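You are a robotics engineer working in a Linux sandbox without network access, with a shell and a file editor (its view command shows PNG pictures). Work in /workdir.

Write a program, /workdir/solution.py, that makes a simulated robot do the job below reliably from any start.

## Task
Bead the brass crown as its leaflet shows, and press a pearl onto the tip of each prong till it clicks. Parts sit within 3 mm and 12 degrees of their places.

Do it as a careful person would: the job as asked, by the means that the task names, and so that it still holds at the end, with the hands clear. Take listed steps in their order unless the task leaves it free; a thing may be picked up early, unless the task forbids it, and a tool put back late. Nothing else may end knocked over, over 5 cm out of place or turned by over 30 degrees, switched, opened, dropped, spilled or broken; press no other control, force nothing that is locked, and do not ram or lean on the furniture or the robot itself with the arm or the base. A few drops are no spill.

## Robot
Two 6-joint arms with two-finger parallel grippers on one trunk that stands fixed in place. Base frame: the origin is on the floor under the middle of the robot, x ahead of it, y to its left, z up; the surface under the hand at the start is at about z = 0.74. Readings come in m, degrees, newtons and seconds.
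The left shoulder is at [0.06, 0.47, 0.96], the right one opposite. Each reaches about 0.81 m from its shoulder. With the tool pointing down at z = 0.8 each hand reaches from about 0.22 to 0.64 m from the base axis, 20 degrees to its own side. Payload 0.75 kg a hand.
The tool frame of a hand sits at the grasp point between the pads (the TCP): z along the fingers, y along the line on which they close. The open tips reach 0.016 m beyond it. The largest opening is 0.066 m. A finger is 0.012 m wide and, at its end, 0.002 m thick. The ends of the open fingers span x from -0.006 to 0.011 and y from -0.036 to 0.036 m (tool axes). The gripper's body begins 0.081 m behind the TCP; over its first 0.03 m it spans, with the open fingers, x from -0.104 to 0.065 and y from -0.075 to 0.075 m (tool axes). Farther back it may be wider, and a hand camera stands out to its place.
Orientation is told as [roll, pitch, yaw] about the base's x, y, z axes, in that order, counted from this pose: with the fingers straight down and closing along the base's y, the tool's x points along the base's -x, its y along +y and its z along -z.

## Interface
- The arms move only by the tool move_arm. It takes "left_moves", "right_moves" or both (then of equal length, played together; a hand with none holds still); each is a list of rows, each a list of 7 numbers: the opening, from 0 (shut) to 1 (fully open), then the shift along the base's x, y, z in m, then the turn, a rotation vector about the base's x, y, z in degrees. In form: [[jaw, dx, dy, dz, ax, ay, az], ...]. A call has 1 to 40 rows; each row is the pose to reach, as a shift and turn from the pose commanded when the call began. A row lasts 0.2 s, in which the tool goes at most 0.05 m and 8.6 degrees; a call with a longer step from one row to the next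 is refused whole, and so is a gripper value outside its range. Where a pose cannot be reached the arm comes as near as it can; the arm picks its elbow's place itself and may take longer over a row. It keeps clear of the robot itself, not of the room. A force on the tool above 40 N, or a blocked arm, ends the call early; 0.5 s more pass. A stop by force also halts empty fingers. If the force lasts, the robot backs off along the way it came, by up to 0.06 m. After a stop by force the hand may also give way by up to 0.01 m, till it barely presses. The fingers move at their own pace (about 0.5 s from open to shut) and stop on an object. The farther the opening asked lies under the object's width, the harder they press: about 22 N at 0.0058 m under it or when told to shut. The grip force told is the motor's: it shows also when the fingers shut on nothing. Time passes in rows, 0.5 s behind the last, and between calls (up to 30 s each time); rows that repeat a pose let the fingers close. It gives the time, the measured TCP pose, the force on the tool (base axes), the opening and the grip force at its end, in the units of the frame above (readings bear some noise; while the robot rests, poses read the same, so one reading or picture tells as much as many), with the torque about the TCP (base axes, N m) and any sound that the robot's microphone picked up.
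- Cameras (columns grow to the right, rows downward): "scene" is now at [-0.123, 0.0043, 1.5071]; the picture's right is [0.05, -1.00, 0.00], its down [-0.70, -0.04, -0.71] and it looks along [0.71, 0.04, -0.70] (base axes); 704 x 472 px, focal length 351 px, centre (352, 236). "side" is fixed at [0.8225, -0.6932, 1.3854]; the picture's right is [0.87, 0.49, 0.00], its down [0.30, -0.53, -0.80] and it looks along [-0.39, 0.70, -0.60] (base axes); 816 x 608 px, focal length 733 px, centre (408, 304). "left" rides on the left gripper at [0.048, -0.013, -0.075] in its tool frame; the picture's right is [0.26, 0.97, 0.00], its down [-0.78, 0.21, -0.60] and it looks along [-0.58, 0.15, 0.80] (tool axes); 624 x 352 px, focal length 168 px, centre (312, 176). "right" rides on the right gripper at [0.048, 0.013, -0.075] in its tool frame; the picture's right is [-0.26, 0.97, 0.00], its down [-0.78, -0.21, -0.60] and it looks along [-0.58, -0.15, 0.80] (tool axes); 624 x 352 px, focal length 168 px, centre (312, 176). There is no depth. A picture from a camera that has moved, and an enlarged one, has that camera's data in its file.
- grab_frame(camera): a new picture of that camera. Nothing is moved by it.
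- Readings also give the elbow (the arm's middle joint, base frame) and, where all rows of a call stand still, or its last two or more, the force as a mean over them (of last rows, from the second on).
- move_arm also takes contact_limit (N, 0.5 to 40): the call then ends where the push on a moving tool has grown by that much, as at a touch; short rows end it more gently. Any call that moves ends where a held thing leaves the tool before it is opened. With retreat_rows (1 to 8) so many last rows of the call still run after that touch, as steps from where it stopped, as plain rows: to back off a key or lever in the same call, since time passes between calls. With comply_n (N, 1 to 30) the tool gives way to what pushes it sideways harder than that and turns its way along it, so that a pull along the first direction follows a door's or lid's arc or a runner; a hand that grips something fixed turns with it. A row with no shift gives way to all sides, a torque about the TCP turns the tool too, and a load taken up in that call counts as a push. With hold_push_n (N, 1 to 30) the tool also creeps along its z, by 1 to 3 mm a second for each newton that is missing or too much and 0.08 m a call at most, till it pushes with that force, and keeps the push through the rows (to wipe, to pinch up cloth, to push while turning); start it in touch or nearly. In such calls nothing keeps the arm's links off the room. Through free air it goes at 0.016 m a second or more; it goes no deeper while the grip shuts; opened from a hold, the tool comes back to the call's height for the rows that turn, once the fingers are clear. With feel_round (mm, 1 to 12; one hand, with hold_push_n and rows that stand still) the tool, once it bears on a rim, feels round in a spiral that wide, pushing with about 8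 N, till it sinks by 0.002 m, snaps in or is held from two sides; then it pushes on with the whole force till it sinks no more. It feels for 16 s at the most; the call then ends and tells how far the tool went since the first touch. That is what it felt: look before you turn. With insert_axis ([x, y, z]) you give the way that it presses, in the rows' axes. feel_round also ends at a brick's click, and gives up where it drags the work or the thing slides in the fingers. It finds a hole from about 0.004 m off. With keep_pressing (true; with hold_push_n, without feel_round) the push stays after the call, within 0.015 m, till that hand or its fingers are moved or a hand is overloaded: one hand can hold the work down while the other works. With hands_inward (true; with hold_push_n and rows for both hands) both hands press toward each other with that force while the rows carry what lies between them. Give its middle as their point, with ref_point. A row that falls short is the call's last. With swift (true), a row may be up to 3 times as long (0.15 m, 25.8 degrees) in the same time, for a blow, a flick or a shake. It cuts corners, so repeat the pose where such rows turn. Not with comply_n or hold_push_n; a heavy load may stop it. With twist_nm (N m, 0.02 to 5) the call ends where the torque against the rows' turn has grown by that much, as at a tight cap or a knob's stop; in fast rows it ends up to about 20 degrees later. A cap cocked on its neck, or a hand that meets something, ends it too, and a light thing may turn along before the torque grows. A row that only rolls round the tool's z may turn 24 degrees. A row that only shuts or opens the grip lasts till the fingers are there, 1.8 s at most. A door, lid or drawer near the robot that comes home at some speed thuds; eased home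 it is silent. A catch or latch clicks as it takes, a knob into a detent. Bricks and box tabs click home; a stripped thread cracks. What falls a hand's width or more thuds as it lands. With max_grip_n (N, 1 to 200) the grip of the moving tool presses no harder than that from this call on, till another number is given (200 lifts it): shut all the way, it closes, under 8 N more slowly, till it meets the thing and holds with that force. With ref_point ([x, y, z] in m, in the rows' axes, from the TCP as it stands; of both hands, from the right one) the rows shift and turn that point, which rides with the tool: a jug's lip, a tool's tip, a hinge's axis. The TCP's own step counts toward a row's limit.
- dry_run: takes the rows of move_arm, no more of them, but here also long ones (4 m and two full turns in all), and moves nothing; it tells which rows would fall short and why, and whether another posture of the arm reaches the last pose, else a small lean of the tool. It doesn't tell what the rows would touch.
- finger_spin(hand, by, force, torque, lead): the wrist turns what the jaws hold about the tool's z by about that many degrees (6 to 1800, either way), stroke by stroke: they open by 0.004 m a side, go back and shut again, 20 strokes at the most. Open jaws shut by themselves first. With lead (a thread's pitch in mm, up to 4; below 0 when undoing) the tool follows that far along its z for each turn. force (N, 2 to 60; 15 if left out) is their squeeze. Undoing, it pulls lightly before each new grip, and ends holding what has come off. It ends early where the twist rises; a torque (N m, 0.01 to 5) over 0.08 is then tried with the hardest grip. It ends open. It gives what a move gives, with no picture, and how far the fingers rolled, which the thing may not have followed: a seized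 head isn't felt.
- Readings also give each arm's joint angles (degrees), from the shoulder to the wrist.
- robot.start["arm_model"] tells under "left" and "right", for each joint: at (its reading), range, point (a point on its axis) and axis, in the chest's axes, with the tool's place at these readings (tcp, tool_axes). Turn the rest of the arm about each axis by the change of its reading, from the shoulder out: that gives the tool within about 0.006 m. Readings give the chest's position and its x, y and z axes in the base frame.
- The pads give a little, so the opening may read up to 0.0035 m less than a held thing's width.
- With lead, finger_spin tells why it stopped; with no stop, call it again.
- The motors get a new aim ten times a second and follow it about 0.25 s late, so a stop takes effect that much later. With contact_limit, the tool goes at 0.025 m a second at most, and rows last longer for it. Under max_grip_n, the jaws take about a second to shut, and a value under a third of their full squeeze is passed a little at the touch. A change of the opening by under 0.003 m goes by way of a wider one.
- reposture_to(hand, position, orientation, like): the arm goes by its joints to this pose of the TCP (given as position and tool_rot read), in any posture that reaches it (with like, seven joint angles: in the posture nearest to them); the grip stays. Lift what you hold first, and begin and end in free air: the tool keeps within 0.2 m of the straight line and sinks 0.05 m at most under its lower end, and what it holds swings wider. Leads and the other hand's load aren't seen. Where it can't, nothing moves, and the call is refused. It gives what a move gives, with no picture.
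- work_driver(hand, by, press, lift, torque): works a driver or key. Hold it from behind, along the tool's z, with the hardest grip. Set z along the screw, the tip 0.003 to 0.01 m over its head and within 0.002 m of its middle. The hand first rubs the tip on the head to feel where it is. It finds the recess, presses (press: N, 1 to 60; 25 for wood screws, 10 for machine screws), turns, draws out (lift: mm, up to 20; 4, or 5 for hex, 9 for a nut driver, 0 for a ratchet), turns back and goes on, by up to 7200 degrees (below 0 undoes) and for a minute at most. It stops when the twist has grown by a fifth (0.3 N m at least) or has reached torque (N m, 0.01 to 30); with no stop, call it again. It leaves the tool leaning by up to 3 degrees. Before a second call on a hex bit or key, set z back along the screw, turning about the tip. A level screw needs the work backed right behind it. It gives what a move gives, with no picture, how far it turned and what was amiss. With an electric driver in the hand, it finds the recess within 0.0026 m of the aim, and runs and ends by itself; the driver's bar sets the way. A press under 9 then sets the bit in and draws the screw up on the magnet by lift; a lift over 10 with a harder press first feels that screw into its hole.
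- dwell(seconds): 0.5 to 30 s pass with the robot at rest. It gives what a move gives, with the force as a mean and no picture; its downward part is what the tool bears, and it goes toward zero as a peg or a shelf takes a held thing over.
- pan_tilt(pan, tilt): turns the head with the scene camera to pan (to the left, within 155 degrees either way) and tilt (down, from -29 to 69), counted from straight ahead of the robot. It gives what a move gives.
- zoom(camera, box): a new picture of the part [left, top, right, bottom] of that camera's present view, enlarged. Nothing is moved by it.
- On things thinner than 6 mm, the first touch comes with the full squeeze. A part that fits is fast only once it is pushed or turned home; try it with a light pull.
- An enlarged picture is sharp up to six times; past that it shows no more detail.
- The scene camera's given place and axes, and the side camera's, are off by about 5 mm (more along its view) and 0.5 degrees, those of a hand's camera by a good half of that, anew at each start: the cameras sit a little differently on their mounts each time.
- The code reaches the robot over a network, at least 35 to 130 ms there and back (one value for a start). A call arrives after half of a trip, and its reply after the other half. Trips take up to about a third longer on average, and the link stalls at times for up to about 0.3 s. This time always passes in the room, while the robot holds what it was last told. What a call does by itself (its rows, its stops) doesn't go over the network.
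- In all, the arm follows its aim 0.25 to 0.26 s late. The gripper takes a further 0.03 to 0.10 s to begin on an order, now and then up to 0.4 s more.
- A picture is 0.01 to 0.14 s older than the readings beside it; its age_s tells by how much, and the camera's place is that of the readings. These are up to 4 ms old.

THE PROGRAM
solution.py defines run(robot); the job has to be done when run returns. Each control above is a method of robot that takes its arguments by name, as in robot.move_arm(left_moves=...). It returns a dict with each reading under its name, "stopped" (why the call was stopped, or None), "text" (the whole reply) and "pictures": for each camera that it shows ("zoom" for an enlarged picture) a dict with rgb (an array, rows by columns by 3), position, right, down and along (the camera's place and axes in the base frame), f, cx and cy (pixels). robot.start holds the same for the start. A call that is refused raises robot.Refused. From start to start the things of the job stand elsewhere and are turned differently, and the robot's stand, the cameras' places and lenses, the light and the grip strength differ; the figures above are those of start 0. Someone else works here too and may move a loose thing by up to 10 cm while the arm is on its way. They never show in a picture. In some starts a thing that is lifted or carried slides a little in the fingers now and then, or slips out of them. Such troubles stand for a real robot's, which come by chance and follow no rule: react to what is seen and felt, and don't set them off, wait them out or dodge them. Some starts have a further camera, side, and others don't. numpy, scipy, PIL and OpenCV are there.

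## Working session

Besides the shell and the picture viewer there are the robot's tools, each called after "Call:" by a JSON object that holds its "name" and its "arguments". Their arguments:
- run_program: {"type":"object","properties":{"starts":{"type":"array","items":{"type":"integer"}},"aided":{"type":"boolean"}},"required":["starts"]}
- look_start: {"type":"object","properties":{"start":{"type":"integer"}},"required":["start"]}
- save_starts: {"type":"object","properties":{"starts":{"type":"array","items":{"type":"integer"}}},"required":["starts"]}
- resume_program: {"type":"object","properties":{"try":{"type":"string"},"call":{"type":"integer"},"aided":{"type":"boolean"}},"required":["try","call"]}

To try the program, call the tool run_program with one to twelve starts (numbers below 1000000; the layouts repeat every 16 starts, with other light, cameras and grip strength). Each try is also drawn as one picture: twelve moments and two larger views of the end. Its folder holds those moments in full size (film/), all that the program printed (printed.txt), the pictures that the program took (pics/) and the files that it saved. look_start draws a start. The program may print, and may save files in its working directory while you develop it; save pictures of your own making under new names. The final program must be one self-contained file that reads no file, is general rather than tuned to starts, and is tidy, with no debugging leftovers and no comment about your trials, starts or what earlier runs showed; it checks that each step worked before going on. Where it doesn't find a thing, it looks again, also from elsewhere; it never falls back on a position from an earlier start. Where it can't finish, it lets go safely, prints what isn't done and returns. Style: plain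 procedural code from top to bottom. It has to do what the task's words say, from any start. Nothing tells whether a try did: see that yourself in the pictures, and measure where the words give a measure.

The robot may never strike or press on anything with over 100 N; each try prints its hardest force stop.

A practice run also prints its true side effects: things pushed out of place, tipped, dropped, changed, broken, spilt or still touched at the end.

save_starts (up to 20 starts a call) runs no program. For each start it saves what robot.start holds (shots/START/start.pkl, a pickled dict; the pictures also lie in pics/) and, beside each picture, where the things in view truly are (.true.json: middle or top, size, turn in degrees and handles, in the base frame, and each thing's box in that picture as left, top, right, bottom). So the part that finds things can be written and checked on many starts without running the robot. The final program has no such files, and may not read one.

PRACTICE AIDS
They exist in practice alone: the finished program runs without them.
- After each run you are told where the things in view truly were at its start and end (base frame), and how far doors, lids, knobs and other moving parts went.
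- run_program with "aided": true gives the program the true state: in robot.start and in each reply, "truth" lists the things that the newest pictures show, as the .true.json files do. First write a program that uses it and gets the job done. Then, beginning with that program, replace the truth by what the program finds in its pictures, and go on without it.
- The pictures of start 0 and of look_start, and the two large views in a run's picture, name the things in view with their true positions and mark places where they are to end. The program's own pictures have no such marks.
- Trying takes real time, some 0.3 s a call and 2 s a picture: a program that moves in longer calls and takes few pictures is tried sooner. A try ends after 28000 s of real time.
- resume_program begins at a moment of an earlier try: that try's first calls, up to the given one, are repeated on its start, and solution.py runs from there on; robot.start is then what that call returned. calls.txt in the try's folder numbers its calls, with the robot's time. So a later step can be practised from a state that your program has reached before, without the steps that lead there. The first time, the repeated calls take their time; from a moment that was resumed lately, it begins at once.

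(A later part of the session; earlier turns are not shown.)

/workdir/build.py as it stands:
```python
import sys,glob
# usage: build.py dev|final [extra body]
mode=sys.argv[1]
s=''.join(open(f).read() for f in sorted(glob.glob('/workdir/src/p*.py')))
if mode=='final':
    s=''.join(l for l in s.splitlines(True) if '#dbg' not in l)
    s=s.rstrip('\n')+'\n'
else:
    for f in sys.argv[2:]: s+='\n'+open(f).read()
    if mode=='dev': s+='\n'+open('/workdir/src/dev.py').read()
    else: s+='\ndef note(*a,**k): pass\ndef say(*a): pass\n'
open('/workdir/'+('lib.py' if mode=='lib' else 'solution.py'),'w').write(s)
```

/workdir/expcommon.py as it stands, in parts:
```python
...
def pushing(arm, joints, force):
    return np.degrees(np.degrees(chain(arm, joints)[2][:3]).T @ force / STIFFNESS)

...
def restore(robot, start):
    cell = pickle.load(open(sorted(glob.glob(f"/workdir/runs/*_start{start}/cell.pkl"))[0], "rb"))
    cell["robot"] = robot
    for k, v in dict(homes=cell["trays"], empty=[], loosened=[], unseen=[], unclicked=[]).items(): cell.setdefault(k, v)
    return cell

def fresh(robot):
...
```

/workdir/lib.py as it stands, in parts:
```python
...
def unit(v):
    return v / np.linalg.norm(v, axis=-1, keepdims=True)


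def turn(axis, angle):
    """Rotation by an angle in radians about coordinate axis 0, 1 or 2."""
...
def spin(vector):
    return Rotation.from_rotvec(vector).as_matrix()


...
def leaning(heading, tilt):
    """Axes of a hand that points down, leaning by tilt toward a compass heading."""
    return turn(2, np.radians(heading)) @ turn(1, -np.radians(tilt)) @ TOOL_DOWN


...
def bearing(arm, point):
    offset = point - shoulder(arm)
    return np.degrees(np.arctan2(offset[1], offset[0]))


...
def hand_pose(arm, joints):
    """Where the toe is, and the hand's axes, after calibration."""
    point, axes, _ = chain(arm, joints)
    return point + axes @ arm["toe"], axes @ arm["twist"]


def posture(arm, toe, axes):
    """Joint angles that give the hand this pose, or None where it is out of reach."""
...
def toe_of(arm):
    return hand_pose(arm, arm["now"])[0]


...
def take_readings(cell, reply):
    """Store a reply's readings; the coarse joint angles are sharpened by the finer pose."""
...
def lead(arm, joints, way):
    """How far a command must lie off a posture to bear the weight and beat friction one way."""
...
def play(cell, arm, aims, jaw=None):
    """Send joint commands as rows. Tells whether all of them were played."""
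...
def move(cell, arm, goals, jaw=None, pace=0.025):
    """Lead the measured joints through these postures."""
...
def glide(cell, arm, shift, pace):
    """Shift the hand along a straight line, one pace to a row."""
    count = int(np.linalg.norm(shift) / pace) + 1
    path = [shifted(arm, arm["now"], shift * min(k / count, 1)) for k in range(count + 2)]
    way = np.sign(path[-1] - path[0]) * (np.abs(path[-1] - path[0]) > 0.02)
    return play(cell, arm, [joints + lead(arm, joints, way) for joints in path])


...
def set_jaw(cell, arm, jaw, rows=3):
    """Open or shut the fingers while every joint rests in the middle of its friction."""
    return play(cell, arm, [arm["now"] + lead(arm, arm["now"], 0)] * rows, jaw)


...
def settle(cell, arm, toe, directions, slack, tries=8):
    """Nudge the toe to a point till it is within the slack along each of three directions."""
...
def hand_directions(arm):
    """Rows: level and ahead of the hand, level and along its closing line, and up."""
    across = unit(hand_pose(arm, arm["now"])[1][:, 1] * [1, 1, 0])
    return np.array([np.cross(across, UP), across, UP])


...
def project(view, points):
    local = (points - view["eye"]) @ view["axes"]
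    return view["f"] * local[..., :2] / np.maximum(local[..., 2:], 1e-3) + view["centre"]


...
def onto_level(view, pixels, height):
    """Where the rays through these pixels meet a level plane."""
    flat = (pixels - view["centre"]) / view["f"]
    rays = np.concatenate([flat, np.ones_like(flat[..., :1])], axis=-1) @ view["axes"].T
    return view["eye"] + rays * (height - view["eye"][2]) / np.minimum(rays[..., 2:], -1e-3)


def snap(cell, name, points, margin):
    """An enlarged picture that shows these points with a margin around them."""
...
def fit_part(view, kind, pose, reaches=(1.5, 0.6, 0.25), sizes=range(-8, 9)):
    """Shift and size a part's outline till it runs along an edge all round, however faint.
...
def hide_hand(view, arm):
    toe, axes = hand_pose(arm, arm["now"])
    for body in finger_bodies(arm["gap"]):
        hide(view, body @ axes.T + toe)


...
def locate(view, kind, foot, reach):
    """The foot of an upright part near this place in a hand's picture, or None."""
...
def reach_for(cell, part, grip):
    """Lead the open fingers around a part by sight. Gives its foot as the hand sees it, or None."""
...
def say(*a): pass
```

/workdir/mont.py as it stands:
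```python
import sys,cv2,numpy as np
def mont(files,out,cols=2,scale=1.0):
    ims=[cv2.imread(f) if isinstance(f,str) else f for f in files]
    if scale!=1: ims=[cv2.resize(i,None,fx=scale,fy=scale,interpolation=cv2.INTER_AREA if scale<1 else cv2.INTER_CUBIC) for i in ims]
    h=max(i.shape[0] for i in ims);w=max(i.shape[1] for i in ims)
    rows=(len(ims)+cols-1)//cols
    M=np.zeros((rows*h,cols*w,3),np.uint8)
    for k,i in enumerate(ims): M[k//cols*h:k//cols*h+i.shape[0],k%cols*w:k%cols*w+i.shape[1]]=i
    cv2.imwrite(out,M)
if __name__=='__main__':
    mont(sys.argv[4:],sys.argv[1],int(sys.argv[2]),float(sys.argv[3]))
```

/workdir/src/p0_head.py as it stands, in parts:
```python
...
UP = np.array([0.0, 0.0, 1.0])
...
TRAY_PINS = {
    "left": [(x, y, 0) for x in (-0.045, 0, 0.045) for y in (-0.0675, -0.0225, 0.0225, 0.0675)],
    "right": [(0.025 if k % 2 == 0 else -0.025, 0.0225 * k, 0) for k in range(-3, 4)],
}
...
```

```bash
cd /workdir; ls -lt exp*.py | awk '{print $8,$9}' | tr '\n' ' '; for f in expB.py expH.py expI.py expJ.py expK.py; do echo "#### $f"; cat $f; done
```

```text
02:50 expL.py 02:48 expcommon.py 02:14 expP.py 02:07 expK.py 02:00 expI.py 01:56 expJ.py 01:41 expH.py 01:29 expG.py 01:23 expF.py 00:25 expE.py 23:12 expD.py 20:23 expC.py 20:08 expB.py 19:50 expA.py 19:24 exp.py #### expB.py
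def run(robot):
    cell=dict(robot=robot,arms={n:new_arm(robot.start,n) for n in SIDES})
    take_readings(cell,robot.start)
    for arm in cell['arms'].values(): anchor(cell,arm,rest_posture(arm))
    arm=cell['arms']['left'];rng=np.random.default_rng(0)
    set_jaw(cell,arm,.5)
    for what,p,look in(('bead',np.array([.465,.237,.775]),np.array([.465,.237,.747])),('crown',np.array([.525,.0,.825]),np.array([.525,.0,.79]))):
        q=posture(arm,p,leaning(bearing(arm,p),50 if what=='bead' else 40))
        up=lambda q:shifted(arm,q,UP*(.88-hand_pose(arm,q)[0][2]))
        move(cell,arm,[up(arm['now']),up(q),q])
        for k in range(12):
            move(cell,arm,[q+np.array([0,0,0,.5,.4,0])*rng.choice([-1,1],6)])
            a=arm['now'];snap(cell,'left',look,.022 if what=='bead' else .035)
            take_readings(cell,robot.dwell(seconds=.5));b=arm['now']
            take_readings(cell,robot.dwell(seconds=.5));note('rec',what=what,a=a,b=b,c=arm['now'],aim=arm['aim'])
#### expH.py
def run(robot):
    global grip_offset
    cell = restore(robot, START)
    part = next(p for p in cell["parts"] if p["kind"] in ("red", "green", "blue") and pin_under(cell, p) is not None)
    pin = pin_under(cell, part) * [1, 1, 0]
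    arm = cell["arms"]["left"]
    def grip_offset(kind, heading, tilt): return 0.0097 * UP + leaning(heading, tilt) @ np.array([0.0062, 0, 0.0075])
    heading = bearing(arm, part["foot"])
    for tilt in range(4, 40, 2):
        grip = dict(arm=arm, heading=heading, tilt=tilt, foot=part["foot"], jaw=0.5, joints=posture(arm, part["foot"] + grip_offset(0, heading, tilt), leaning(heading, tilt)))
        if all(posture(arm, part["foot"] + [0.015, -0.005, 0], leaning(heading + a, tilt)) is not None for a in (-AMP, AMP)): break
    say("pin", pin, part["kind"], part["foot"], grip["tilt"], grip["heading"])
    foot = reach_for(cell, part, grip)
    set_jaw(cell, arm, 0, rows=4)
    toe, axes = hand_pose(arm, arm["now"])
    pivot = foot + pin
    held = axes.T @ (foot + 0.0097 * UP - toe) * [1, 0, 1]
    def at(angle):
        r = turn(2, np.radians(angle))
        return posture(arm, pivot + LIFT * UP + r @ (toe - pivot), r @ axes)
    def twist(a, b):
        path = [at(x) for x in np.linspace(a, b, int(abs(b - a) / 6.5) + 2)]
        return [q + lead(arm, q, np.sign(q - p) * (np.abs(q - p) > 0.02)) for p, q in zip(path, path[1:])]
    def track(held):
        cell["F"] = cell["reply"].get(arm["name"] + "_force")
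        t, a = hand_pose(arm, arm["now"])
        view = snap(cell, arm["name"], t, 0.09)
        (_, f), share = fit_part(view, "red", (np.eye(3), t + a @ held - 0.0097 * UP), (3, 1, 0.3), sizes=(0,))
        return a.T @ (f + 0.0097 * UP - t), share
    first, share = track(held)
    tell(cell, "grip", arm, toe)
    glide(cell, arm, LIFT * UP, 0.003)
    now, share = track(first)
    tell(cell, "lifted", arm, toe)
    for stroke in range(STROKES):
        aims = twist(0, -AMP)
        for _ in range(REPEAT): aims += twist(-AMP, AMP) + twist(AMP, -AMP)
        play(cell, arm, aims + twist(-AMP, 0))
        now, share = track(now)
        tell(cell, "cycle", arm, toe); say("   drift", now - first, share)
        if arm["gap"] < 0.01: return
    glide(cell, arm, 0.012 * UP, 0.004)
    snap(cell, "left", toe_of(arm), 0.09)
    tell(cell, "lift", arm, toe)
#### expI.py
def run(robot):
    global grip_offset
    cell = fresh(robot) if START is None else restore(robot, START)
    part = next(p for p in cell["parts"] if p["kind"] in ("red", "green", "blue") and pin_under(cell, p) is not None)
    pin = pin_under(cell, part) * [1, 1, 0]
    arm = cell["arms"]["left"]
    def grip_offset(kind, heading, tilt): return 0.0097 * UP + leaning(heading, tilt) @ np.array([GX, 0, GZ])
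    b = bearing(arm, part["foot"])
    heading = b + (np.degrees(np.arctan2(pin[1], pin[0])) - b) % 180 - 90
    easy = np.cross(UP, unit(pin))
    for tilt in range(4, 40, 2):
        grip = dict(arm=arm, heading=heading, tilt=tilt, foot=part["foot"], jaw=0.5, joints=posture(arm, part["foot"] + grip_offset(0, heading, tilt), leaning(heading, tilt)))
        if all(posture(arm, part["foot"] + [0.01, -0.005, 0], spin(np.radians(a) * easy) @ leaning(heading, tilt)) is not None for a in (min(ANGLES), max(ANGLES))): break
    say("pin", pin, part["kind"], part["foot"], grip["tilt"], grip["heading"])
    foot = reach_for(cell, part, grip)
    set_jaw(cell, arm, 0, rows=4)
    toe, axes = hand_pose(arm, arm["now"])
    pivot = foot + PIVOT * unit(pin)
    held = axes.T @ (foot + 0.0097 * UP - toe) * [1, 0, 1]
    def at(angle):
        r = spin(np.radians(angle) * easy)
        return posture(arm, pivot + LIFT * UP + r @ (toe - pivot), r @ axes)
    def roll(a, b):
        path = [at(x) for x in np.linspace(a, b, int(abs(b - a) / 2) + 2)]
        return [q + lead(arm, q, np.sign(q - p) * (np.abs(q - p) > 0.02)) + pushing(arm, q, -PRESS * UP) for p, q in zip(path, path[1:])]
    def track(held):
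        t, a = hand_pose(arm, arm["now"])
        view = snap(cell, arm["name"], t, 0.022)
        (_, f), share = fit_part(view, "red", (np.eye(3), t + a @ held - 0.0097 * UP), (3, 1, 0.3), sizes=(0,))
        return a.T @ (f + 0.0097 * UP - t), share
    first, share = track(held)
    now = first
    tell(cell, "grip", arm, toe)
    for a, b in zip([0] + ANGLES, ANGLES):
        play(cell, arm, roll(a, b))
        r = cell["reply"]
        now, share = track(now)
        t = min([t for t in robot.truth if t["name"].startswith("red")], key=lambda t: np.linalg.norm(np.array(t["centre"]) - toe))
        T, A = hand_pose(arm, arm["now"])
        low = min((T + A @ [0, s * (arm["gap"] / 2 + 0.0015), 0])[2] for s in (1, -1)) - foot[2]
        say("roll", r["left_grip_force"], b, "%.0f" % np.degrees(spin_between(axes, A) @ easy), "tilt", t["tilt"], t["centre"], "drift", now - first, "%.2f" % share, "gap %.1f low %.1f" % (1000 * arm["gap"], 1000 * low), "Fz", r["left_force"][2], "T %.2f" % (np.array(r["left_torque"]) @ easy))
        if arm["gap"] < 0.01: return
    glide(cell, arm, 0.016 * UP, 0.004)
    snap(cell, "left", toe_of(arm), 0.09)
    tell(cell, "lift", arm, toe)
#### expJ.py
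def run(robot):
    global grip_offset
    cell = restore(robot, START)
    part = min((p for p in cell["parts"] if p["kind"] == "red" and pin_under(cell, p) is None), key=lambda p: -p["foot"][1] + 5 * (p["foot"][0] > .55))
    arm = cell["arms"]["left"]
    heading = bearing(arm, part["foot"]); tilt = 10
    for GX, GZ in GRIPS:
        def grip_offset(kind, heading, tilt): return 0.0097 * UP + leaning(heading, tilt) @ np.array([GX, 0, GZ])
        grip = dict(arm=arm, heading=heading, tilt=tilt, foot=part["foot"], jaw=0.5, joints=posture(arm, part["foot"] + grip_offset(0, heading, tilt), leaning(heading, tilt)))
        foot = reach_for(cell, part, grip)
        set_jaw(cell, arm, 0, rows=4)
        toe, axes = hand_pose(arm, arm["now"])
        held = axes.T @ (foot + 0.0097 * UP - toe) * [1, 0, 1]
        def track(held):
            t, a = hand_pose(arm, arm["now"])
            view = snap(cell, arm["name"], t, 0.022)
            (_, f), share = fit_part(view, "red", (np.eye(3), t + a @ held - 0.0097 * UP), (3, 1, 0.3), sizes=(0,))
            return a.T @ (f + 0.0097 * UP - t), share
        first, share = track(held); now = first
        say("grip", held, first, arm["gap"])
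        q = arm["now"]; way = np.sign(shifted(arm, q, -0.005 * UP) - q) * [0, 1, 1, 0, 1, 0]
        for press in (2, 4, 6, 9, 12, 16, 20):
            play(cell, arm, [q + lead(arm, q, way) + pushing(arm, q, -press * UP)] * 3)
            r = cell["reply"]
            now, share = track(now)
            say("press", press, "toe", hand_directions(arm) @ (toe_of(arm) - toe), "drift", now - first, "%.2f" % share, "gap %.1f" % (1000 * arm["gap"]), "F", r["left_force"])
            if arm["gap"] < 0.01 or abs(now - first).max() > 0.003: break
        set_jaw(cell, arm, 0); let_go(cell, arm, 0.5)
#### expK.py
def run(robot):
    global grip_offset
    cell = fresh(robot) if START is None else restore(robot, START)
    part = min((p for p in cell["parts"] if p["kind"] == "red"), key=lambda p: -p["foot"][2])
    pins = [middle + axes @ pin - part["foot"] for name, (axes, middle) in cell["trays"].items() for pin in TRAY_PINS[name]]
    pin = min(pins, key=np.linalg.norm) * [1, 1, 0]
    arm = cell["arms"]["left"]
    def grip_offset(kind, heading, tilt): return 0.0097 * UP + leaning(heading, tilt) @ np.array([GX, 0, GZ])
    b = bearing(arm, part["foot"])
    heading = b + (np.degrees(np.arctan2(pin[1], pin[0])) - b) % 180 - 90
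    easy = np.cross(UP, unit(pin))
    angles = [s[1] for s in SCRIPT if s[0] == "roll"] + [0]
    for tilt in range(4, 40, 2):
        grip = dict(arm=arm, heading=heading, tilt=tilt, foot=part["foot"], jaw=0.5, joints=posture(arm, part["foot"] + grip_offset(0, heading, tilt), leaning(heading, tilt)))
        if all(posture(arm, part["foot"] + [0.01, -0.005, 0], spin(np.radians(a) * easy) @ leaning(heading, tilt)) is not None for a in (min(angles), max(angles))): break
    say("pin", pin, part["kind"], part["foot"], grip["tilt"], grip["heading"])
    foot = reach_for(cell, part, grip)
    set_jaw(cell, arm, 0, rows=4)
    toe, axes = hand_pose(arm, arm["now"])
    st = dict(held=axes.T @ (foot + 0.0097 * UP - toe) * [1, 0, 1], angle=0, bead=0)
    def report(tag):
        r = cell["reply"]
        T, A = hand_pose(arm, arm["now"])
        view = snap(cell, arm["name"], T + A @ st["held"], 0.022)
        R = spin(np.radians(st["bead"]) * easy)
        (_, f), share = fit_part(view, "red", (R, T + A @ st["held"] - 0.0097 * R[:, 2]), (4, 1.5, 0.6, 0.25))
        st["held"] = A.T @ (f + 0.0097 * R[:, 2] - T)
        t = min([t for t in robot.truth if t["name"].startswith("red")], key=lambda t: np.linalg.norm(np.array(t["centre"]) - toe))
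        low = min((T + A @ [0, s * (arm["gap"] / 2 + 0.0015), 0])[2] for s in (1, -1)) - foot[2]
        say(tag, "tilt", t["tilt"], t["centre"], "yaw %d" % t["yaw"], "held", st["held"], "%.2f" % share, "gap %.1f low %.1f" % (1000 * arm["gap"], 1000 * low), "Fz %.1f" % r["left_force"][2], "T %.2f" % (np.array(r["left_torque"]) @ easy))
    report("grip")
    for s in SCRIPT:
        T, A = hand_pose(arm, arm["now"])
        centre = T + A @ st["held"]
        R = spin(np.radians(st["bead"]) * easy)
        if s[0] == "roll":
            pivot = centre + R @ (s[3] * unit(pin) - 0.0077 * UP) if arm["jaw"] == 0 else centre
            path = [posture(arm, pivot + r @ (T - pivot), r @ A) for r in [spin(np.radians(x) * easy) for x in np.linspace(0, s[1] - st["angle"], int(abs(s[1] - st["angle"]) / 3) + 2)]]
            play(cell, arm, [q + lead(arm, q, np.sign(q - p) * (np.abs(q - p) > 0.02)) + pushing(arm, q, -s[2] * UP) for p, q in zip(path, path[1:])])
            if arm["jaw"] == 0: st["bead"] += s[1] - st["angle"]
            st["angle"] = s[1]
        elif s[0] == "open":
            set_jaw(cell, arm, 0.40, rows=3)
        elif s[0] == "regrip":
            settle(cell, arm, centre + A @ np.array([s[1], 0, s[2]]), hand_directions(arm), (0.001, 0.001, 0.001), tries=4)
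            T, A = hand_pose(arm, arm["now"]); st["held"] = A.T @ (centre - T)
            set_jaw(cell, arm, 0, rows=4)
        elif s[0] == "lift":
            glide(cell, arm, s[1] * UP, 0.003)
        report(" ".join(map(str, s[:2])))
        if arm["gap"] < 0.01: return
    snap(cell, "left", toe_of(arm), 0.09)
```

```bash
cd /workdir; for r in 019_start5 029_start0 030_start0 031_start0 032_start0 033_start0 035_start0; do echo "== $r"; cut -c1-150 runs/$r/say.txt | tail -n 14; done
```

```text
== 019_start5
   8 see red [1.8 -0.3 0.9]
  12 before grip [1.1 -0.3 0.8]
  14 grip [-0.3 0.2 0.1] gap 0.0176 [0.526, 0.257, 0.756] tilt 0 yaw 54.0000 [0.747, 0.766] [-2.2, 1.6, -0.1]
  14 None
  16 back [-1.4 -0.8 -0.5] gap 0.0198 [0.525, 0.256, 0.757] tilt 9 yaw 57.0000 [0.746, 0.768] [-10.3, 3.1, 8.6]
  19 forth [-4.7 0.3 1.0] gap 0.0179 [0.523, 0.256, 0.756] tilt 4 yaw 53.0000 [0.746, 0.766] [-8.4, 6.9, 10.4]
  21 back [-1.0 -0.9 -0.3] gap 0.0201 [0.525, 0.257, 0.757] tilt 8 yaw 62.0000 [0.746, 0.768] [-10.3, 2.3, 10.8]
  24 forth [-4.7 -0.2 1.0] gap 0.0185 [0.523, 0.255, 0.756] tilt 4 yaw 63.0000 [0.746, 0.766] [-8.6, 7.2, 10.6]
  26 back [-0.1 -1.1 -0.7] gap 0.0193 [0.525, 0.257, 0.759] tilt 19 yaw 45.0000 [0.747, 0.771] [-11.3, 2.9, 9.4]
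  29 forth [-5.4 -0.6 1.1] gap 0.0172 [0.521, 0.254, 0.758] tilt 13 yaw 47.0000 [0.746, 0.77] [-10.3, 7.2, 10.8]
  31 back [0.0 -0.5 -0.5] gap 0.0185 [0.526, 0.258, 0.76] tilt 15 yaw 45.0000 [0.748, 0.772] [-10.6, 2.2, 7.4]
  34 forth [-4.8 -1.0 1.2] gap 0.0174 [0.521, 0.253, 0.76] tilt 22 yaw 47.0000 [0.746, 0.774] [-6.5, 6.1, 8.4]
  37 middle [-1.5 0.8 -0.4] gap 0.0172 [0.524, 0.257, 0.76] tilt 10 yaw 46.0000 [0.748, 0.771] [1.0, -0.9, -4.4]
  40 lift [-3.4 1.6 11.8] gap 0.0172 [0.523, 0.258, 0.772] tilt 10 yaw 46.0000 [0.761, 0.783] [2.1, -0.4, -7.6]
== 029_start0
  31 roll 26 [-4.5 1.8 4.7] gap 0.0183 [0.571, 0.173, 0.756] tilt 6 yaw 40.0000 [0.745, 0.767] [-15.3, 0.5, 26.7]
  33 roll 0 [-0.9 3.7 -0.3] gap 0.0173 [0.571, 0.172, 0.756] tilt 3 yaw 40.0000 [0.746, 0.766] [-7.2, 3.9, 18.2]
  35 middle [0.1 2.5 1.7] gap 0.0130 [0.563, 0.177, 0.756] tilt 1 yaw 50.0000 [0.746, 0.765] [-7.2, 3.9, 18.2]
  36 stopped: stopped in row 1 (left hand): the held thing left the tool; the commanded pose is now the measured one time: 83.2
left_position: [0.5802, 0.1681, 0.7633]
left_tool_rot: [-0.5, -11.9, -29.1]
left_force: [11.6, -6.9, -1.3]
left_torque: [0.26, 0.24, -0.03]
left_finger_gap: 0.0002
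left_grip_force: 16.9
left_joint angles: [30.0, 56.7, 0.0, 56.0, 0.4, 55.4, 0.6]
left_elbow: [0.3075, 0.3263, 1.074]
right_po
  38 lift [-0.3 2.7 0.2] gap 0.0002 [0.563, 0.177, 0.755] tilt 0 yaw 55.0000 [0.746, 0.765] [-7.2, 3.9, 18.2]
== 030_start0
   8 grip [0.0 0.0 0.0] gap 0.0182 [0.578, 0.165, 0.755] tilt 2 yaw 41.0000 [0.746, 0.765] [-2.9, 1.9, -0.1]
  10 lifted [-2.1 1.8 0.2] gap 0.0181 [0.575, 0.168, 0.755] tilt 1 yaw 41.0000 [0.746, 0.765] [5.3, -3.4, -7.1]
  12 stopped: stopped in row 10 (left hand): the held thing left the tool; the commanded pose is now the measured one time: 65.9
left_position: [0.5814, 0.1652, 0.7677]
left_tool_rot: [-0.6, -15.1, -52.9]
left_force: [-14.9, 6.1, 1.6]
left_torque: [-0.05, -0.34, 0.02]
left_finger_gap: 0.0
left_grip_force: 17.0
left_joint angles: [28.0, 55.8, 0.0, 57.5, 8.5, 53.5, -29.3]
left_elbow: [0.3104, 0.3407, 1.0792]
right_po
  14 cycle [-0.1 0.2 5.2] gap 0.0000 [0.573, 0.184, 0.756] tilt 2 yaw 21.0000 [0.746, 0.765] [-11.3, 5.5, 0.5]
  14    drift [-0.7 -1.4 -0.2] 0.1432
== 031_start0
  26 roll 8 8 tilt 11 [0.57, 0.166, 0.756] drift [5.3 1.1 3.6] 0.23 gap 17.9 low 1.7 Fz -0.9000 T 0.20
  28 roll 0 -0 tilt 3 [0.57, 0.167, 0.756] drift [3.9 0.4 2.7] 0.26 gap 17.3 low 2.5 Fz -1.0000 T 0.11
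  30 roll -8 -8 tilt 1 [0.569, 0.168, 0.756] drift [3.8 0.6 2.6] 0.22 gap 17.3 low 0.4 Fz -0.3000 T 0.24
  31 stopped: stopped in row 5 (left hand): the held thing left the tool; the commanded pose is now the measured one time: 76.0
left_position: [0.5789, 0.1677, 0.7619]
left_tool_rot: [-15.1, -22.6, -11.2]
left_force: [-0.1, -0.5, 1.7]
left_torque: [0.04, 0.4, -0.05]
left_finger_gap: 0.0
left_grip_force: 17.4
left_joint angles: [27.4, 49.5, 0.0, 74.8, 16.6, 31.1, 0.6]
left_elbow: [0.2984, 0.3472, 1.1083]
right_posi
  33 roll -16 -13 tilt 4 [0.559, 0.174, 0.756] drift [3.2 1.8 2.0] 0.10 gap 0.0 low 0.9 Fz -1.0000 T -0.06
== 032_start0
  13 roll -6 -6 tilt 1 [0.576, 0.166, 0.756] drift [1.3 -0.0 0.9] 0.39 gap 18.5 low 2.4 Fz -5.2000 T 0.29
  15 roll -12 -12 tilt 0 [0.574, 0.168, 0.756] drift [3.9 0.0 2.8] 0.32 gap 18.6 low 3.5 Fz -4.7000 T 0.25
  17 roll -18 -18 tilt 1 [0.571, 0.169, 0.756] drift [6.4 0.4 4.5] 0.27 gap 18.9 low 4.3 Fz 3.5000 T 0.24
  18 stopped: stopped in row 4 (left hand): the held thing left the tool; the commanded pose is now the measured one time: 62.8
left_position: [0.5803, 0.1748, 0.7645]
left_tool_rot: [-24.7, -5.5, -14.1]
left_force: [-7.4, 2.8, -0.5]
left_torque: [-0.13, -0.17, 0.1]
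left_finger_gap: 0.0001
left_grip_force: 17.3
left_joint angles: [21.9, 59.2, 0.0, 53.8, 27.4, 61.0, -5.7]
left_elbow: [0.3269, 0.3655, 1.0613]
right_
  20 roll -24 -24 tilt 1 [0.561, 0.175, 0.756] drift [8.2 -3.4 6.6] 0.09 gap 0.1 low 5.4 Fz 0.7000 T -0.00
== 033_start0
  23 press 16 toe [0.4 0.3 -0.4] drift [-0.2 0.0 -0.1] 0.44 gap 17.9 F [-2.9, 2.9, 19.3]
  25 press 20 toe [-0.1 0.2 -2.1] drift [-1.5 0.1 -1.1] 0.38 gap 17.9 F [-0.3, 0.1, 20.0]
  30 see red [2.5 2.1 -32.7]
  32 see red [0.8 -0.1 -22.8]
  34 see red [0.7 0.1 -1.4]
  38 before grip [0.6 0.1 2.1]
  40 grip [-10.2 -0.0 -6.9] [-10.0 0.1 -6.8] 0.0180
  42 press 2 toe [0.2 0.0 -0.3] drift [0.0 -0.0 0.0] 0.41 gap 18.0 F [-3.5, 4.2, 8.5]
  44 press 4 toe [0.3 0.0 -0.2] drift [0.0 0.0 0.0] 0.43 gap 18.0 F [-8.1, 8.8, 10.7]
  46 press 6 toe [0.5 0.0 -0.2] drift [0.0 -0.0 0.0] 0.43 gap 18.0 F [0.6, -0.5, 14.2]
  48 press 9 toe [0.4 0.2 -0.2] drift [0.0 -0.0 0.0] 0.42 gap 18.0 F [-5.5, 5.3, 17.3]
  50 press 12 toe [0.4 0.2 -0.2] drift [0.0 -0.0 0.0] 0.42 gap 18.0 F [-5.8, 5.3, 17.2]
  52 press 16 toe [0.4 0.2 -0.5] drift [-0.2 0.0 -0.1] 0.43 gap 18.0 F [-5.4, 4.9, 19.9]
  54 press 20 toe [0.4 0.2 -0.5] drift [-0.1 0.0 -0.1] 0.44 gap 18.0 F [-3.2, 3.4, 24.1]
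== 035_start0
   0 pin [-1.6 -4.5 -0.0] red [577.5 159.8 746.0] 16 -19.3027
   2 see red [5.3 1.1 -34.6]
   4 see red [-0.5 0.6 -22.0]
   6 see red [0.7 -2.0 0.7]
   8 before grip [-0.6 0.1 0.5]
  10 grip tilt 0 [0.579, 0.164, 0.755] yaw 52 held [-8.9 0.1 -6.3] 0.51 gap 18.2 low 0.8 Fz 0.3 T 0.15
  12 roll 22 tilt 20 [0.578, 0.162, 0.756] yaw 52 held [-7.1 -0.1 -5.2] 0.53 gap 17.7 low 0.5 Fz 5.5 T -0.33
  14 open tilt 6 [0.578, 0.162, 0.756] yaw 54 held [-6.0 -1.4 -4.1] 0.33 gap 25.9 low 0.1 Fz -0.7 T 0.04
  20 regrip 0.007 tilt 4 [0.578, 0.163, 0.756] yaw 54 held [-3.1 -0.6 -7.4] 0.32 gap 18.5 low 1.1 Fz -1.7 T -0.08
  22 lift 0.008 tilt 8 [0.574, 0.165, 0.756] yaw 53 held [-5.7 -0.5 -4.7] 0.32 gap 18.6 low 1.5 Fz -1.8 T -0.14
  24 lift 0.008 tilt 15 [0.571, 0.168, 0.757] yaw 56 held [-4.6 -0.1 -4.7] 0.38 gap 18.2 low 1.6 Fz -3.1 T -0.13
  26 lift -0.012 tilt 22 [0.574, 0.166, 0.757] yaw 52 held [-2.9 -0.2 -6.8] 0.55 gap 17.4 low 0.4 Fz 12.1 T 0.08
```

```bash
cd /workdir; ls runs/030_start0 runs/030_start0/pics; cat runs/030_start0/calls.txt | cut -c1-140 | tail -16; python3 - <<'E'
from tools import *
Z=sorted(glob.glob('runs/030_start0/pics/*_zoom.png'))
ims=[cv2.imread(z) for z in Z[-4:]]
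cv2.imwrite('pics/m.png',np.vstack([np.hstack(ims[:2]),np.hstack(ims[2:])]))
E
```

```text
runs/030_start0:
calls.txt
film
film.png
log.pkl
pics
printed.txt
say.txt
solution.py

runs/030_start0/pics:
025_zoom.json
025_zoom.png
027_zoom.json
027_zoom.png
030_zoom.json
030_zoom.png
032_zoom.json
032_zoom.png
034_zoom.json
034_zoom.png
037_zoom.json
037_zoom.png
042_zoom.json
042_zoom.png
17 43.0 s move_arm
18 42.8 s zoom
19 46.4 s move_arm
20 46.5 s zoom
21 48.0 s move_arm
22 48.1 s zoom
23 50.4 s move_arm
24 50.5 s zoom
25 52.1 s move_arm
26 52.3 s zoom
27 54.1 s move_arm
28 54.2 s zoom
29 63.4 s move_arm
30 65.9 s move_arm
31 66.7 s reposture_to
32 66.8 s zoom
```

View /workdir/pics/m.png

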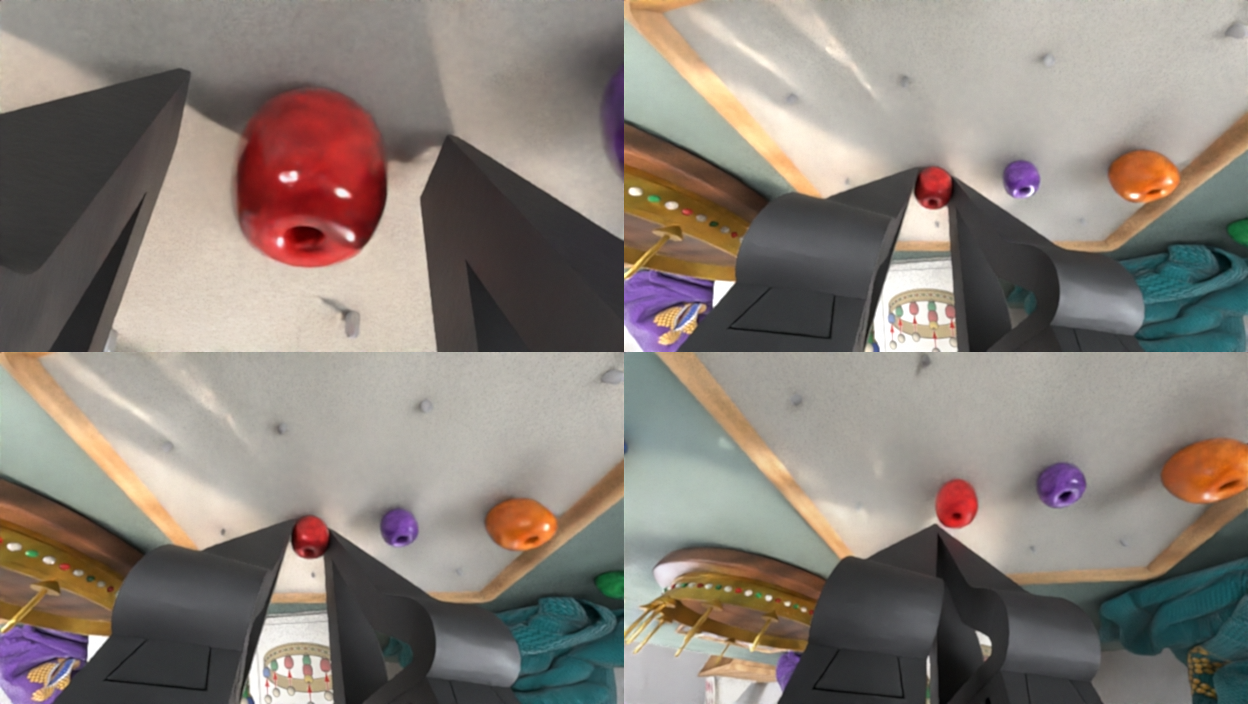

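```bash
cd /workdir; cat > expM.py <<'E'
def run(robot):
    cell = fresh(robot) if START is None else restore(robot, START)
    part = min((p for p in cell["parts"] if p["kind"] == "red"), key=lambda p: -p["foot"][2])
    pins = [middle + axes @ pin - part["foot"] for name, (axes, middle) in cell["trays"].items() for pin in TRAY_PINS[name]]
    pin = min(pins, key=np.linalg.norm) * [1, 1, 0]
    arm = cell["arms"]["left"]
    b = bearing(arm, part["foot"])
    heading = b + (np.degrees(np.arctan2(pin[1], pin[0])) - b) % 180 - 90 if HEADING is None else b + HEADING
    for tilt in range(4, 40, 2):
        offset = 0.0097 * UP + leaning(heading, tilt) @ np.array([GX, 0, GZ])
        grip = dict(arm=arm, heading=heading, tilt=tilt, foot=part["foot"], jaw=0.5, offset=offset, joints=posture(arm, part["foot"] + offset, leaning(heading, tilt)))
        if all(posture(arm, part["foot"] + [0.012, -0.006, 0], spin(np.radians(a) * np.cross(unit(pin), UP)) @ leaning(heading + t, tilt)) is not None for a in (0, 20) for t in (-25, 25)): break
    say("pin", pin, part["kind"], part["foot"], grip["tilt"], grip["heading"])
    decoy = min((p for p in cell["parts"] if p["kind"] in ("purple", "orange")), key=lambda p: np.linalg.norm(p["foot"] - part["foot"]))
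    foot = reach_for(cell, part, grip)
    set_jaw(cell, arm, 0, rows=4)
    toe, axes = hand_pose(arm, arm["now"])
    st = dict(held=axes.T @ (foot + 0.0097 * UP - toe) * [1, 0, 1], twist=0, roll=0, decoy=decoy["foot"] + foot - part["foot"], d0=None)
    def at(twist, roll):
        r = spin(np.radians(roll) * np.cross(unit(pin), UP)); p = foot - 0.005 * unit(pin)
        t, a = p + r @ (toe - p), r @ axes
        r = turn(2, np.radians(twist)); p = foot + pin
        return posture(arm, p + r @ (t - p), r @ a)
    def report(tag):
        r = cell["reply"]
        T, A = hand_pose(arm, arm["now"])
        view = snap(cell, arm["name"], np.array([T + A @ st["held"], st["decoy"]]), 0.022)
        (_, f), share = fit_part(view, "red", (np.eye(3), T + A @ st["held"] - 0.0097 * UP), (4, 1.5, 0.6, 0.25), sizes=(0,))
        st["held"] = A.T @ (f + 0.0097 * UP - T)
        d = locate(view, decoy["kind"], st["decoy"], 0.015)
        if d is not None: st["decoy"] = d = onto_level(view, project(view, d + 0.008 * UP), 0.754) - 0.008 * UP
        if st["d0"] is None: st["d0"] = st["decoy"]
        t = min([t for t in robot.truth if t["name"].startswith("red")], key=lambda t: np.linalg.norm(np.array(t["centre"]) - toe))
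        low = min((T + A @ [0, s * (arm["gap"] / 2 + 0.0015), 0])[2] for s in (1, -1)) - foot[2]
        say(tag, "tilt", t["tilt"], t["centre"], "yaw %d" % t["yaw"], "held", st["held"], "%.2f" % share, "gap %.1f low %.1f" % (1000 * arm["gap"], 1000 * low), "Fz %.1f" % r["left_force"][2], "decoy", None if d is None else (d - st["d0"])[:2])
    report("grip")
    for s in SCRIPT:
        if s[0] == "go":   # press, list of (twist, roll)
            path = [at(st["twist"], st["roll"])]
            for tw, ro in s[2]:
                n = int(max(abs(tw - st["twist"]), abs(ro - st["roll"])) / 5) + 2
                path += [at(*x) for x in np.linspace((st["twist"], st["roll"]), (tw, ro), n)[1:]]
                st.update(twist=tw, roll=ro)
            play(cell, arm, [q + lead(arm, q, np.sign(q - p) * (np.abs(q - p) > 0.02)) + pushing(arm, q, -s[1] * UP) for p, q in zip(path, path[1:])])
        elif s[0] == "dwell":
            for _ in range(s[1]): take_readings(cell, robot.dwell(seconds=30))
        elif s[0] == "lift":
            glide(cell, arm, s[1] * UP, 0.003)
        report("%s %s %s" % (s[0], st["twist"], st["roll"]))
        if arm["gap"] < 0.01: return
    snap(cell, "left", toe_of(arm), 0.09)
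E
cat > st.py <<'E'
START=0;HEADING=None;GX=0.0075;GZ=0.007
SCRIPT=[("go",10,[(0,0.1)]),("go",10,[(-20,0)]),("go",10,[(20,0)]),("go",10,[(-20,2)]),("go",10,[(20,4)]),("go",10,[(0,6)]),("dwell",1),("dwell",1)]
E
python3 build.py dev expcommon.py st.py expM.py
```

```text
(no output)
```

Call:
{"name": "resume_program", "arguments": {"try": "017_start0", "call": 18, "aided": true}}

```text
start 0: the program ran to its end; ended at 70 s after 24 calls; force stops 0; side effects: crown beads is still touched; picture: runs/038_start0/film.png
truly, at the start (base frame, m): blue crown bead middle [0.414, 0.231, 0.747], turned -51.0 degrees; green crown bead middle [0.465, 0.237, 0.747], turned 153.0 degrees; red crown bead middle [0.388, 0.153, 0.749], turned 123.0 degrees; green crown bead middle [0.602, 0.353, 0.747], turned 108.0 degrees; red crown bead middle [0.435, -0.115, 0.749], turned -16.0 degrees; yellow crown bead middle [0.458, 0.307, 0.745], turned -120.0 degrees; red crown bead middle [0.579, 0.165, 0.756], turned 46.0 degrees; green crown bead middle [0.661, 0.337, 0.747], turned 171.0 degrees; blue crown bead middle [0.457, 0.076, 0.747], turned 129.0 degrees; pearl middle [0.61, -0.303, 0.753], turned -147.0 degrees; pearl middle [0.528, -0.3, 0.753], turned 169.0 degrees; pearl middle [0.426, -0.294, 0.747], turned 79.0 degrees; pearl middle [0.654, -0.236, 0.753], turned -150.0 degrees; pearl middle [0.438, -0.249, 0.747], turned -5.0 degrees; pearl middle [0.427, -0.159, 0.747], turned 171.0 degrees; pearl middle [0.416, -0.381, 0.747], turned 136.0 degrees
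truly, at the end (base frame, m): blue crown bead middle [0.414, 0.231, 0.747], turned -51.0 degrees; green crown bead middle [0.465, 0.237, 0.747], turned 153.0 degrees; red crown bead middle [0.388, 0.153, 0.749], turned 123.0 degrees; green crown bead middle [0.602, 0.353, 0.747], turned 108.0 degrees; red crown bead middle [0.435, -0.115, 0.749], turned -16.0 degrees; yellow crown bead middle [0.458, 0.307, 0.745], turned -120.0 degrees; red crown bead middle [0.562, 0.172, 0.756], turned 18.0 degrees; green crown bead middle [0.661, 0.337, 0.747], turned 171.0 degrees; blue crown bead middle [0.457, 0.076, 0.747], turned 129.0 degrees; pearl middle [0.61, -0.303, 0.753], turned -147.0 degrees; pearl middle [0.528, -0.3, 0.753], turned 169.0 degrees; pearl middle [0.426, -0.294, 0.747], turned 79.0 degrees; pearl middle [0.654, -0.236, 0.753], turned -150.0 degrees; pearl middle [0.438, -0.249, 0.747], turned -5.0 degrees; pearl middle [0.427, -0.159, 0.747], turned 171.0 degrees; pearl middle [0.416, -0.381, 0.747], turned 136.0 degrees
wall 92 cpu 3
```

```bash
cd /workdir; cut -c1-170 runs/038_start0/say.txt | grep -v "^left\|^right"; cat > t39.py <<'E'
from tools import *
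import sys
Z=sorted(glob.glob(f'runs/{sys.argv[1]}/pics/*_zoom.png'))
Z=Z[-int(sys.argv[2]):]
ims=[cv2.resize(cv2.imread(z),(468,264),interpolation=cv2.INTER_AREA) for z in Z]
ims+=[0*ims[0]]*(-len(ims)%3)
cv2.imwrite('pics/m.png',np.vstack([np.hstack(ims[k:k+3]) for k in range(0,len(ims),3)]))
E
python3 t39.py 038_start0 6
```

```text
   0 pin [-1.6 -4.5 -0.0] red [577.5 159.8 746.0] 10 -19.3027
   2 see red [6.1 1.0 -33.1]
   4 see red [0.5 0.6 -21.6]
   6 see red [1.5 -1.2 0.8]
  10 before grip [-0.3 -0.1 -1.1]
  12 grip tilt 0 [0.579, 0.166, 0.756] yaw 53 held [-7.0 -0.1 -6.2] 0.53 gap 18.1 low 2.5 Fz 0.3 decoy [0.0 0.0]
  14 go 0 0.1 tilt 0 [0.577, 0.166, 0.755] yaw 53 held [-7.7 0.2 -6.7] 0.51 gap 18.1 low 1.5 Fz 5.6 decoy [0.6 0.8]
  16 go -20 0 tilt 1 [0.578, 0.166, 0.756] yaw 33 held [-7.3 0.2 -6.4] 0.43 gap 18.0 low 0.4 Fz 16.9 decoy [-3.7 0.3]
  18 go 20 0 tilt 1 [0.573, 0.167, 0.755] yaw 66 held [-5.6 0.2 -5.2] 0.27 gap 18.1 low 0.8 Fz 10.9 decoy [-1.5 3.7]
  20 go -20 2 tilt 2 [0.575, 0.167, 0.756] yaw 32 held [-5.8 0.2 -5.3] 0.34 gap 18.0 low 0.3 Fz 17.0 decoy [-7.6 0.8]
  22 go 20 4 tilt 0 [0.566, 0.172, 0.755] yaw 28 held [-7.5 0.4 -6.6] 0.12 gap 16.7 low 0.6 Fz 4.8 decoy [-11.3 7.6]
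  24 go 0 6 tilt 1 [0.562, 0.172, 0.756] yaw 18 held [-6.6 3.9 -6.6] 0.15 gap 9.4 low 0.9 Fz 13.1 decoy [-17.4 8.2]
```

View /workdir/pics/m.png

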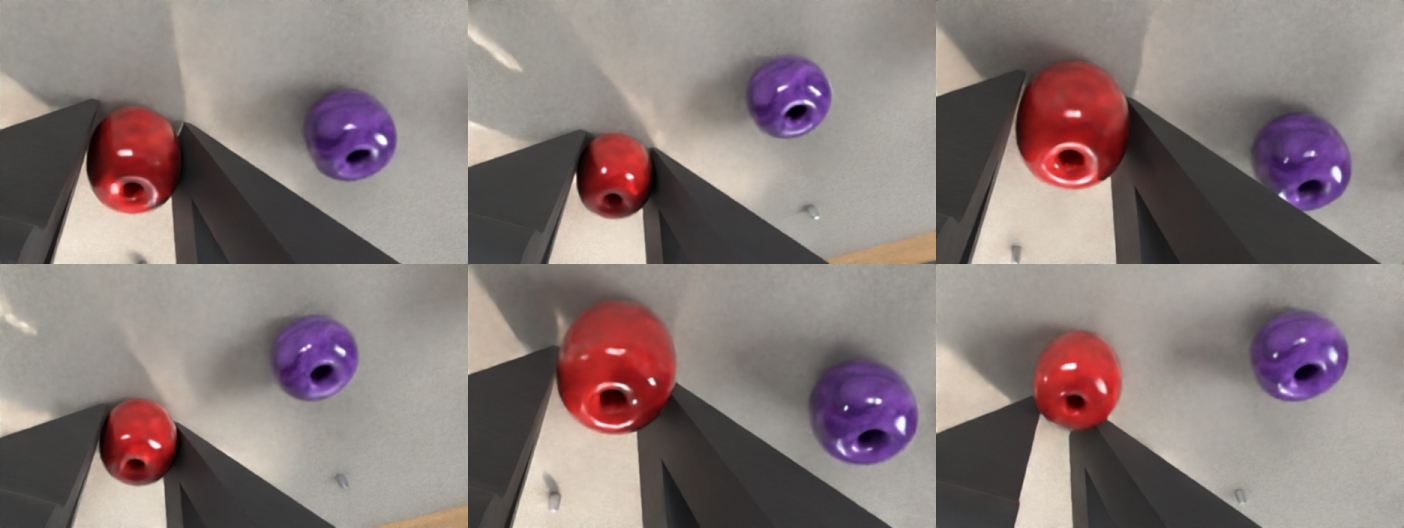

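```bash
cd /workdir; cat > expN.py <<'E'
def run(robot):
    cell = fresh(robot) if START is None else restore(robot, START)
    part = min((p for p in cell["parts"] if p["kind"] == "red"), key=lambda p: -p["foot"][2])
    pins = [middle + axes @ pin - part["foot"] for name, (axes, middle) in cell["trays"].items() for pin in TRAY_PINS[name]]
    pin = min(pins, key=np.linalg.norm) * [1, 1, 0]
    arm = cell["arms"]["left"]
    b = bearing(arm, part["foot"])
    heading = b + (np.degrees(np.arctan2(pin[1], pin[0])) - b) % 180 - 90
    for tilt in range(4, 40, 2):
        offset = 0.0097 * UP + leaning(heading, tilt) @ np.array([GX, 0, GZ])
        grip = dict(arm=arm, heading=heading, tilt=tilt, foot=part["foot"], jaw=0.5, offset=offset, joints=posture(arm, part["foot"] + offset, leaning(heading, tilt)))
        if all(posture(arm, part["foot"] + [0.012, -0.006, 0], spin(np.radians(a) * np.cross(unit(pin), UP)) @ leaning(heading + t, tilt)) is not None for a in (0, 20) for t in (-25, 25)): break
    say("pin", pin, part["kind"], part["foot"], grip["tilt"], grip["heading"])
    foot = reach_for(cell, part, grip)
    def red(): 
        t = min([t for t in robot.truth if t["name"].startswith("red")], key=lambda t: np.linalg.norm(np.array(t["centre"]) - part["foot"]))
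        return "tilt %d %s yaw %d" % (t["tilt"], t["centre"], t["yaw"])
    def drive(path, press):
        play(cell, arm, [q + lead(arm, q, np.sign(q - p) * (np.abs(q - p) > 0.02)) + pushing(arm, q, -press * UP) for p, q in zip(path, path[1:])])
    turned = 0
    for twist, roll, press in SCRIPT:
        set_jaw(cell, arm, 0, rows=4)
        toe, axes = hand_pose(arm, arm["now"])
        way = turn(2, np.radians(turned)) @ pin
        def at(tw, ro):
            r = spin(np.radians(ro) * np.cross(unit(way), UP)); p = foot - 0.005 * unit(way)
            t, a = p + r @ (toe - p), r @ axes
            r = turn(2, np.radians(tw)); p = foot + way
            return posture(arm, p + r @ (t - p), r @ a)
        g0 = arm["gap"]
        drive([at(0, 0)] * 2 + [at(*x) for x in np.linspace((0, 0), (twist - turned, roll), int(abs(twist - turned) / 4) + 3)], press)
        view = snap(cell, "left", toe_of(arm) + 0.006 * UP, 0.025)
        s = "%s %s gap %.1f %.1f | %s" % (twist, roll, 1000 * g0, 1000 * arm["gap"], red())
        set_jaw(cell, arm, 0.45, rows=3)
        turned = twist
        ax = leaning(heading + turned, tilt); offset = 0.0097 * UP + ax @ np.array([GX, 0, GZ])
        move(cell, arm, [posture(arm, foot + offset + 0.002 * UP, ax)])
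        view = snap(cell, "left", foot + 0.0097 * UP, 0.025); hide_hand(view, arm)
        f = locate(view, "red", foot, 0.008)
        say(s, "| open", red(), None if f is None else f - foot)
        if f is None: return
        foot = f
        settle(cell, arm, foot + offset, hand_directions(arm), (0.001, 0.0007, 0.001), tries=4)
E
cat > st.py <<'E'
START=0;GX=0.006;GZ=0.007
SCRIPT=[(-20,6,8),(20,10,8),(-20,10,8),(20,10,8),(-20,10,8),(20,10,8),(-20,10,8)]
E
python3 build.py dev expcommon.py st.py expN.py
```

```text
(no output)
```

Call:
{"name": "resume_program", "arguments": {"try": "017_start0", "call": 18, "aided": true}}

```text
start 0: the program ran to its end; ended at 132 s after 68 calls; force stops 0; side effects: none; picture: runs/039_start0/film.png
truly, at the start (base frame, m): blue crown bead middle [0.414, 0.231, 0.747], turned -51.0 degrees; green crown bead middle [0.465, 0.237, 0.747], turned 153.0 degrees; red crown bead middle [0.388, 0.153, 0.749], turned 123.0 degrees; green crown bead middle [0.602, 0.353, 0.747], turned 108.0 degrees; red crown bead middle [0.435, -0.115, 0.749], turned -16.0 degrees; yellow crown bead middle [0.458, 0.307, 0.745], turned -120.0 degrees; red crown bead middle [0.579, 0.165, 0.756], turned 46.0 degrees; green crown bead middle [0.661, 0.337, 0.747], turned 171.0 degrees; blue crown bead middle [0.457, 0.076, 0.747], turned 129.0 degrees; pearl middle [0.61, -0.303, 0.753], turned -147.0 degrees; pearl middle [0.528, -0.3, 0.753], turned 169.0 degrees; pearl middle [0.426, -0.294, 0.747], turned 79.0 degrees; pearl middle [0.654, -0.236, 0.753], turned -150.0 degrees; pearl middle [0.438, -0.249, 0.747], turned -5.0 degrees; pearl middle [0.427, -0.159, 0.747], turned 171.0 degrees; pearl middle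 [0.416, -0.381, 0.747], turned 136.0 degrees
truly, at the end (base frame, m): blue crown bead middle [0.414, 0.231, 0.747], turned -51.0 degrees; green crown bead middle [0.441, 0.227, 0.747], turned 171.0 degrees; red crown bead middle [0.388, 0.153, 0.749], turned 123.0 degrees; green crown bead middle [0.602, 0.353, 0.747], turned 108.0 degrees; red crown bead middle [0.435, -0.115, 0.749], turned -16.0 degrees; yellow crown bead middle [0.458, 0.307, 0.745], turned -120.0 degrees; red crown bead middle [0.569, 0.179, 0.756], turned -27.0 degrees; green crown bead middle [0.661, 0.337, 0.747], turned 171.0 degrees; blue crown bead middle [0.457, 0.076, 0.747], turned 129.0 degrees; pearl middle [0.61, -0.303, 0.753], turned -147.0 degrees; pearl middle [0.528, -0.3, 0.753], turned 169.0 degrees; pearl middle [0.426, -0.294, 0.747], turned 79.0 degrees; pearl middle [0.654, -0.236, 0.753], turned -150.0 degrees; pearl middle [0.438, -0.249, 0.747], turned -5.0 degrees; pearl middle [0.427, -0.159, 0.747], turned 171.0 degrees; pearl middle [0.416, -0.381, 0.747], turned 136.0 degrees
wall 220 cpu 5
```

```bash
cd /workdir; cut -c1-170 runs/039_start0/say.txt | grep -v "^left\|^right"
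```

```text
   0 pin [-1.6 -4.5 -0.0] red [577.5 159.8 746.0] 10 -19.3027
   2 see red [6.2 0.6 -33.3]
   4 see red [0.9 0.2 -20.9]
   6 see red [-0.4 -2.0 -0.9]
   9 before grip [0.8 -0.0 -0.9]
  15 -20 6 gap 17.8 17.8 | tilt 1 [0.576, 0.167, 0.756] yaw 42 | open tilt 3 [0.58, 0.169, 0.756] yaw 47 [-2.4 2.9 0.3]
  24 20 10 gap 18.8 18.5 | tilt 2 [0.57, 0.172, 0.755] yaw 68 | open tilt 5 [0.569, 0.173, 0.756] yaw 63 [-5.8 6.8 1.0]
  34 -20 10 gap 17.6 18.0 | tilt 2 [0.575, 0.173, 0.756] yaw 46 | open tilt 9 [0.576, 0.173, 0.756] yaw 32 [1.7 -2.8 -0.0]
  44 20 10 gap 17.5 18.5 | tilt 0 [0.564, 0.177, 0.755] yaw 44 | open tilt 5 [0.563, 0.175, 0.756] yaw 35 [-8.3 5.2 -1.0]
  51 -20 10 gap 17.6 17.6 | tilt 3 [0.568, 0.174, 0.756] yaw 1 | open tilt 2 [0.571, 0.176, 0.756] yaw -2 [3.8 -2.6 0.1]
  58 20 10 gap 17.4 18.2 | tilt 2 [0.565, 0.178, 0.756] yaw -2 | open tilt 4 [0.565, 0.179, 0.756] yaw -11 [-1.2 5.8 0.2]
  65 -20 10 gap 17.9 17.6 | tilt 3 [0.567, 0.176, 0.756] yaw -35 | open tilt 5 [0.569, 0.179, 0.756] yaw -27 [-0.4 -2.7 -0.5]
```

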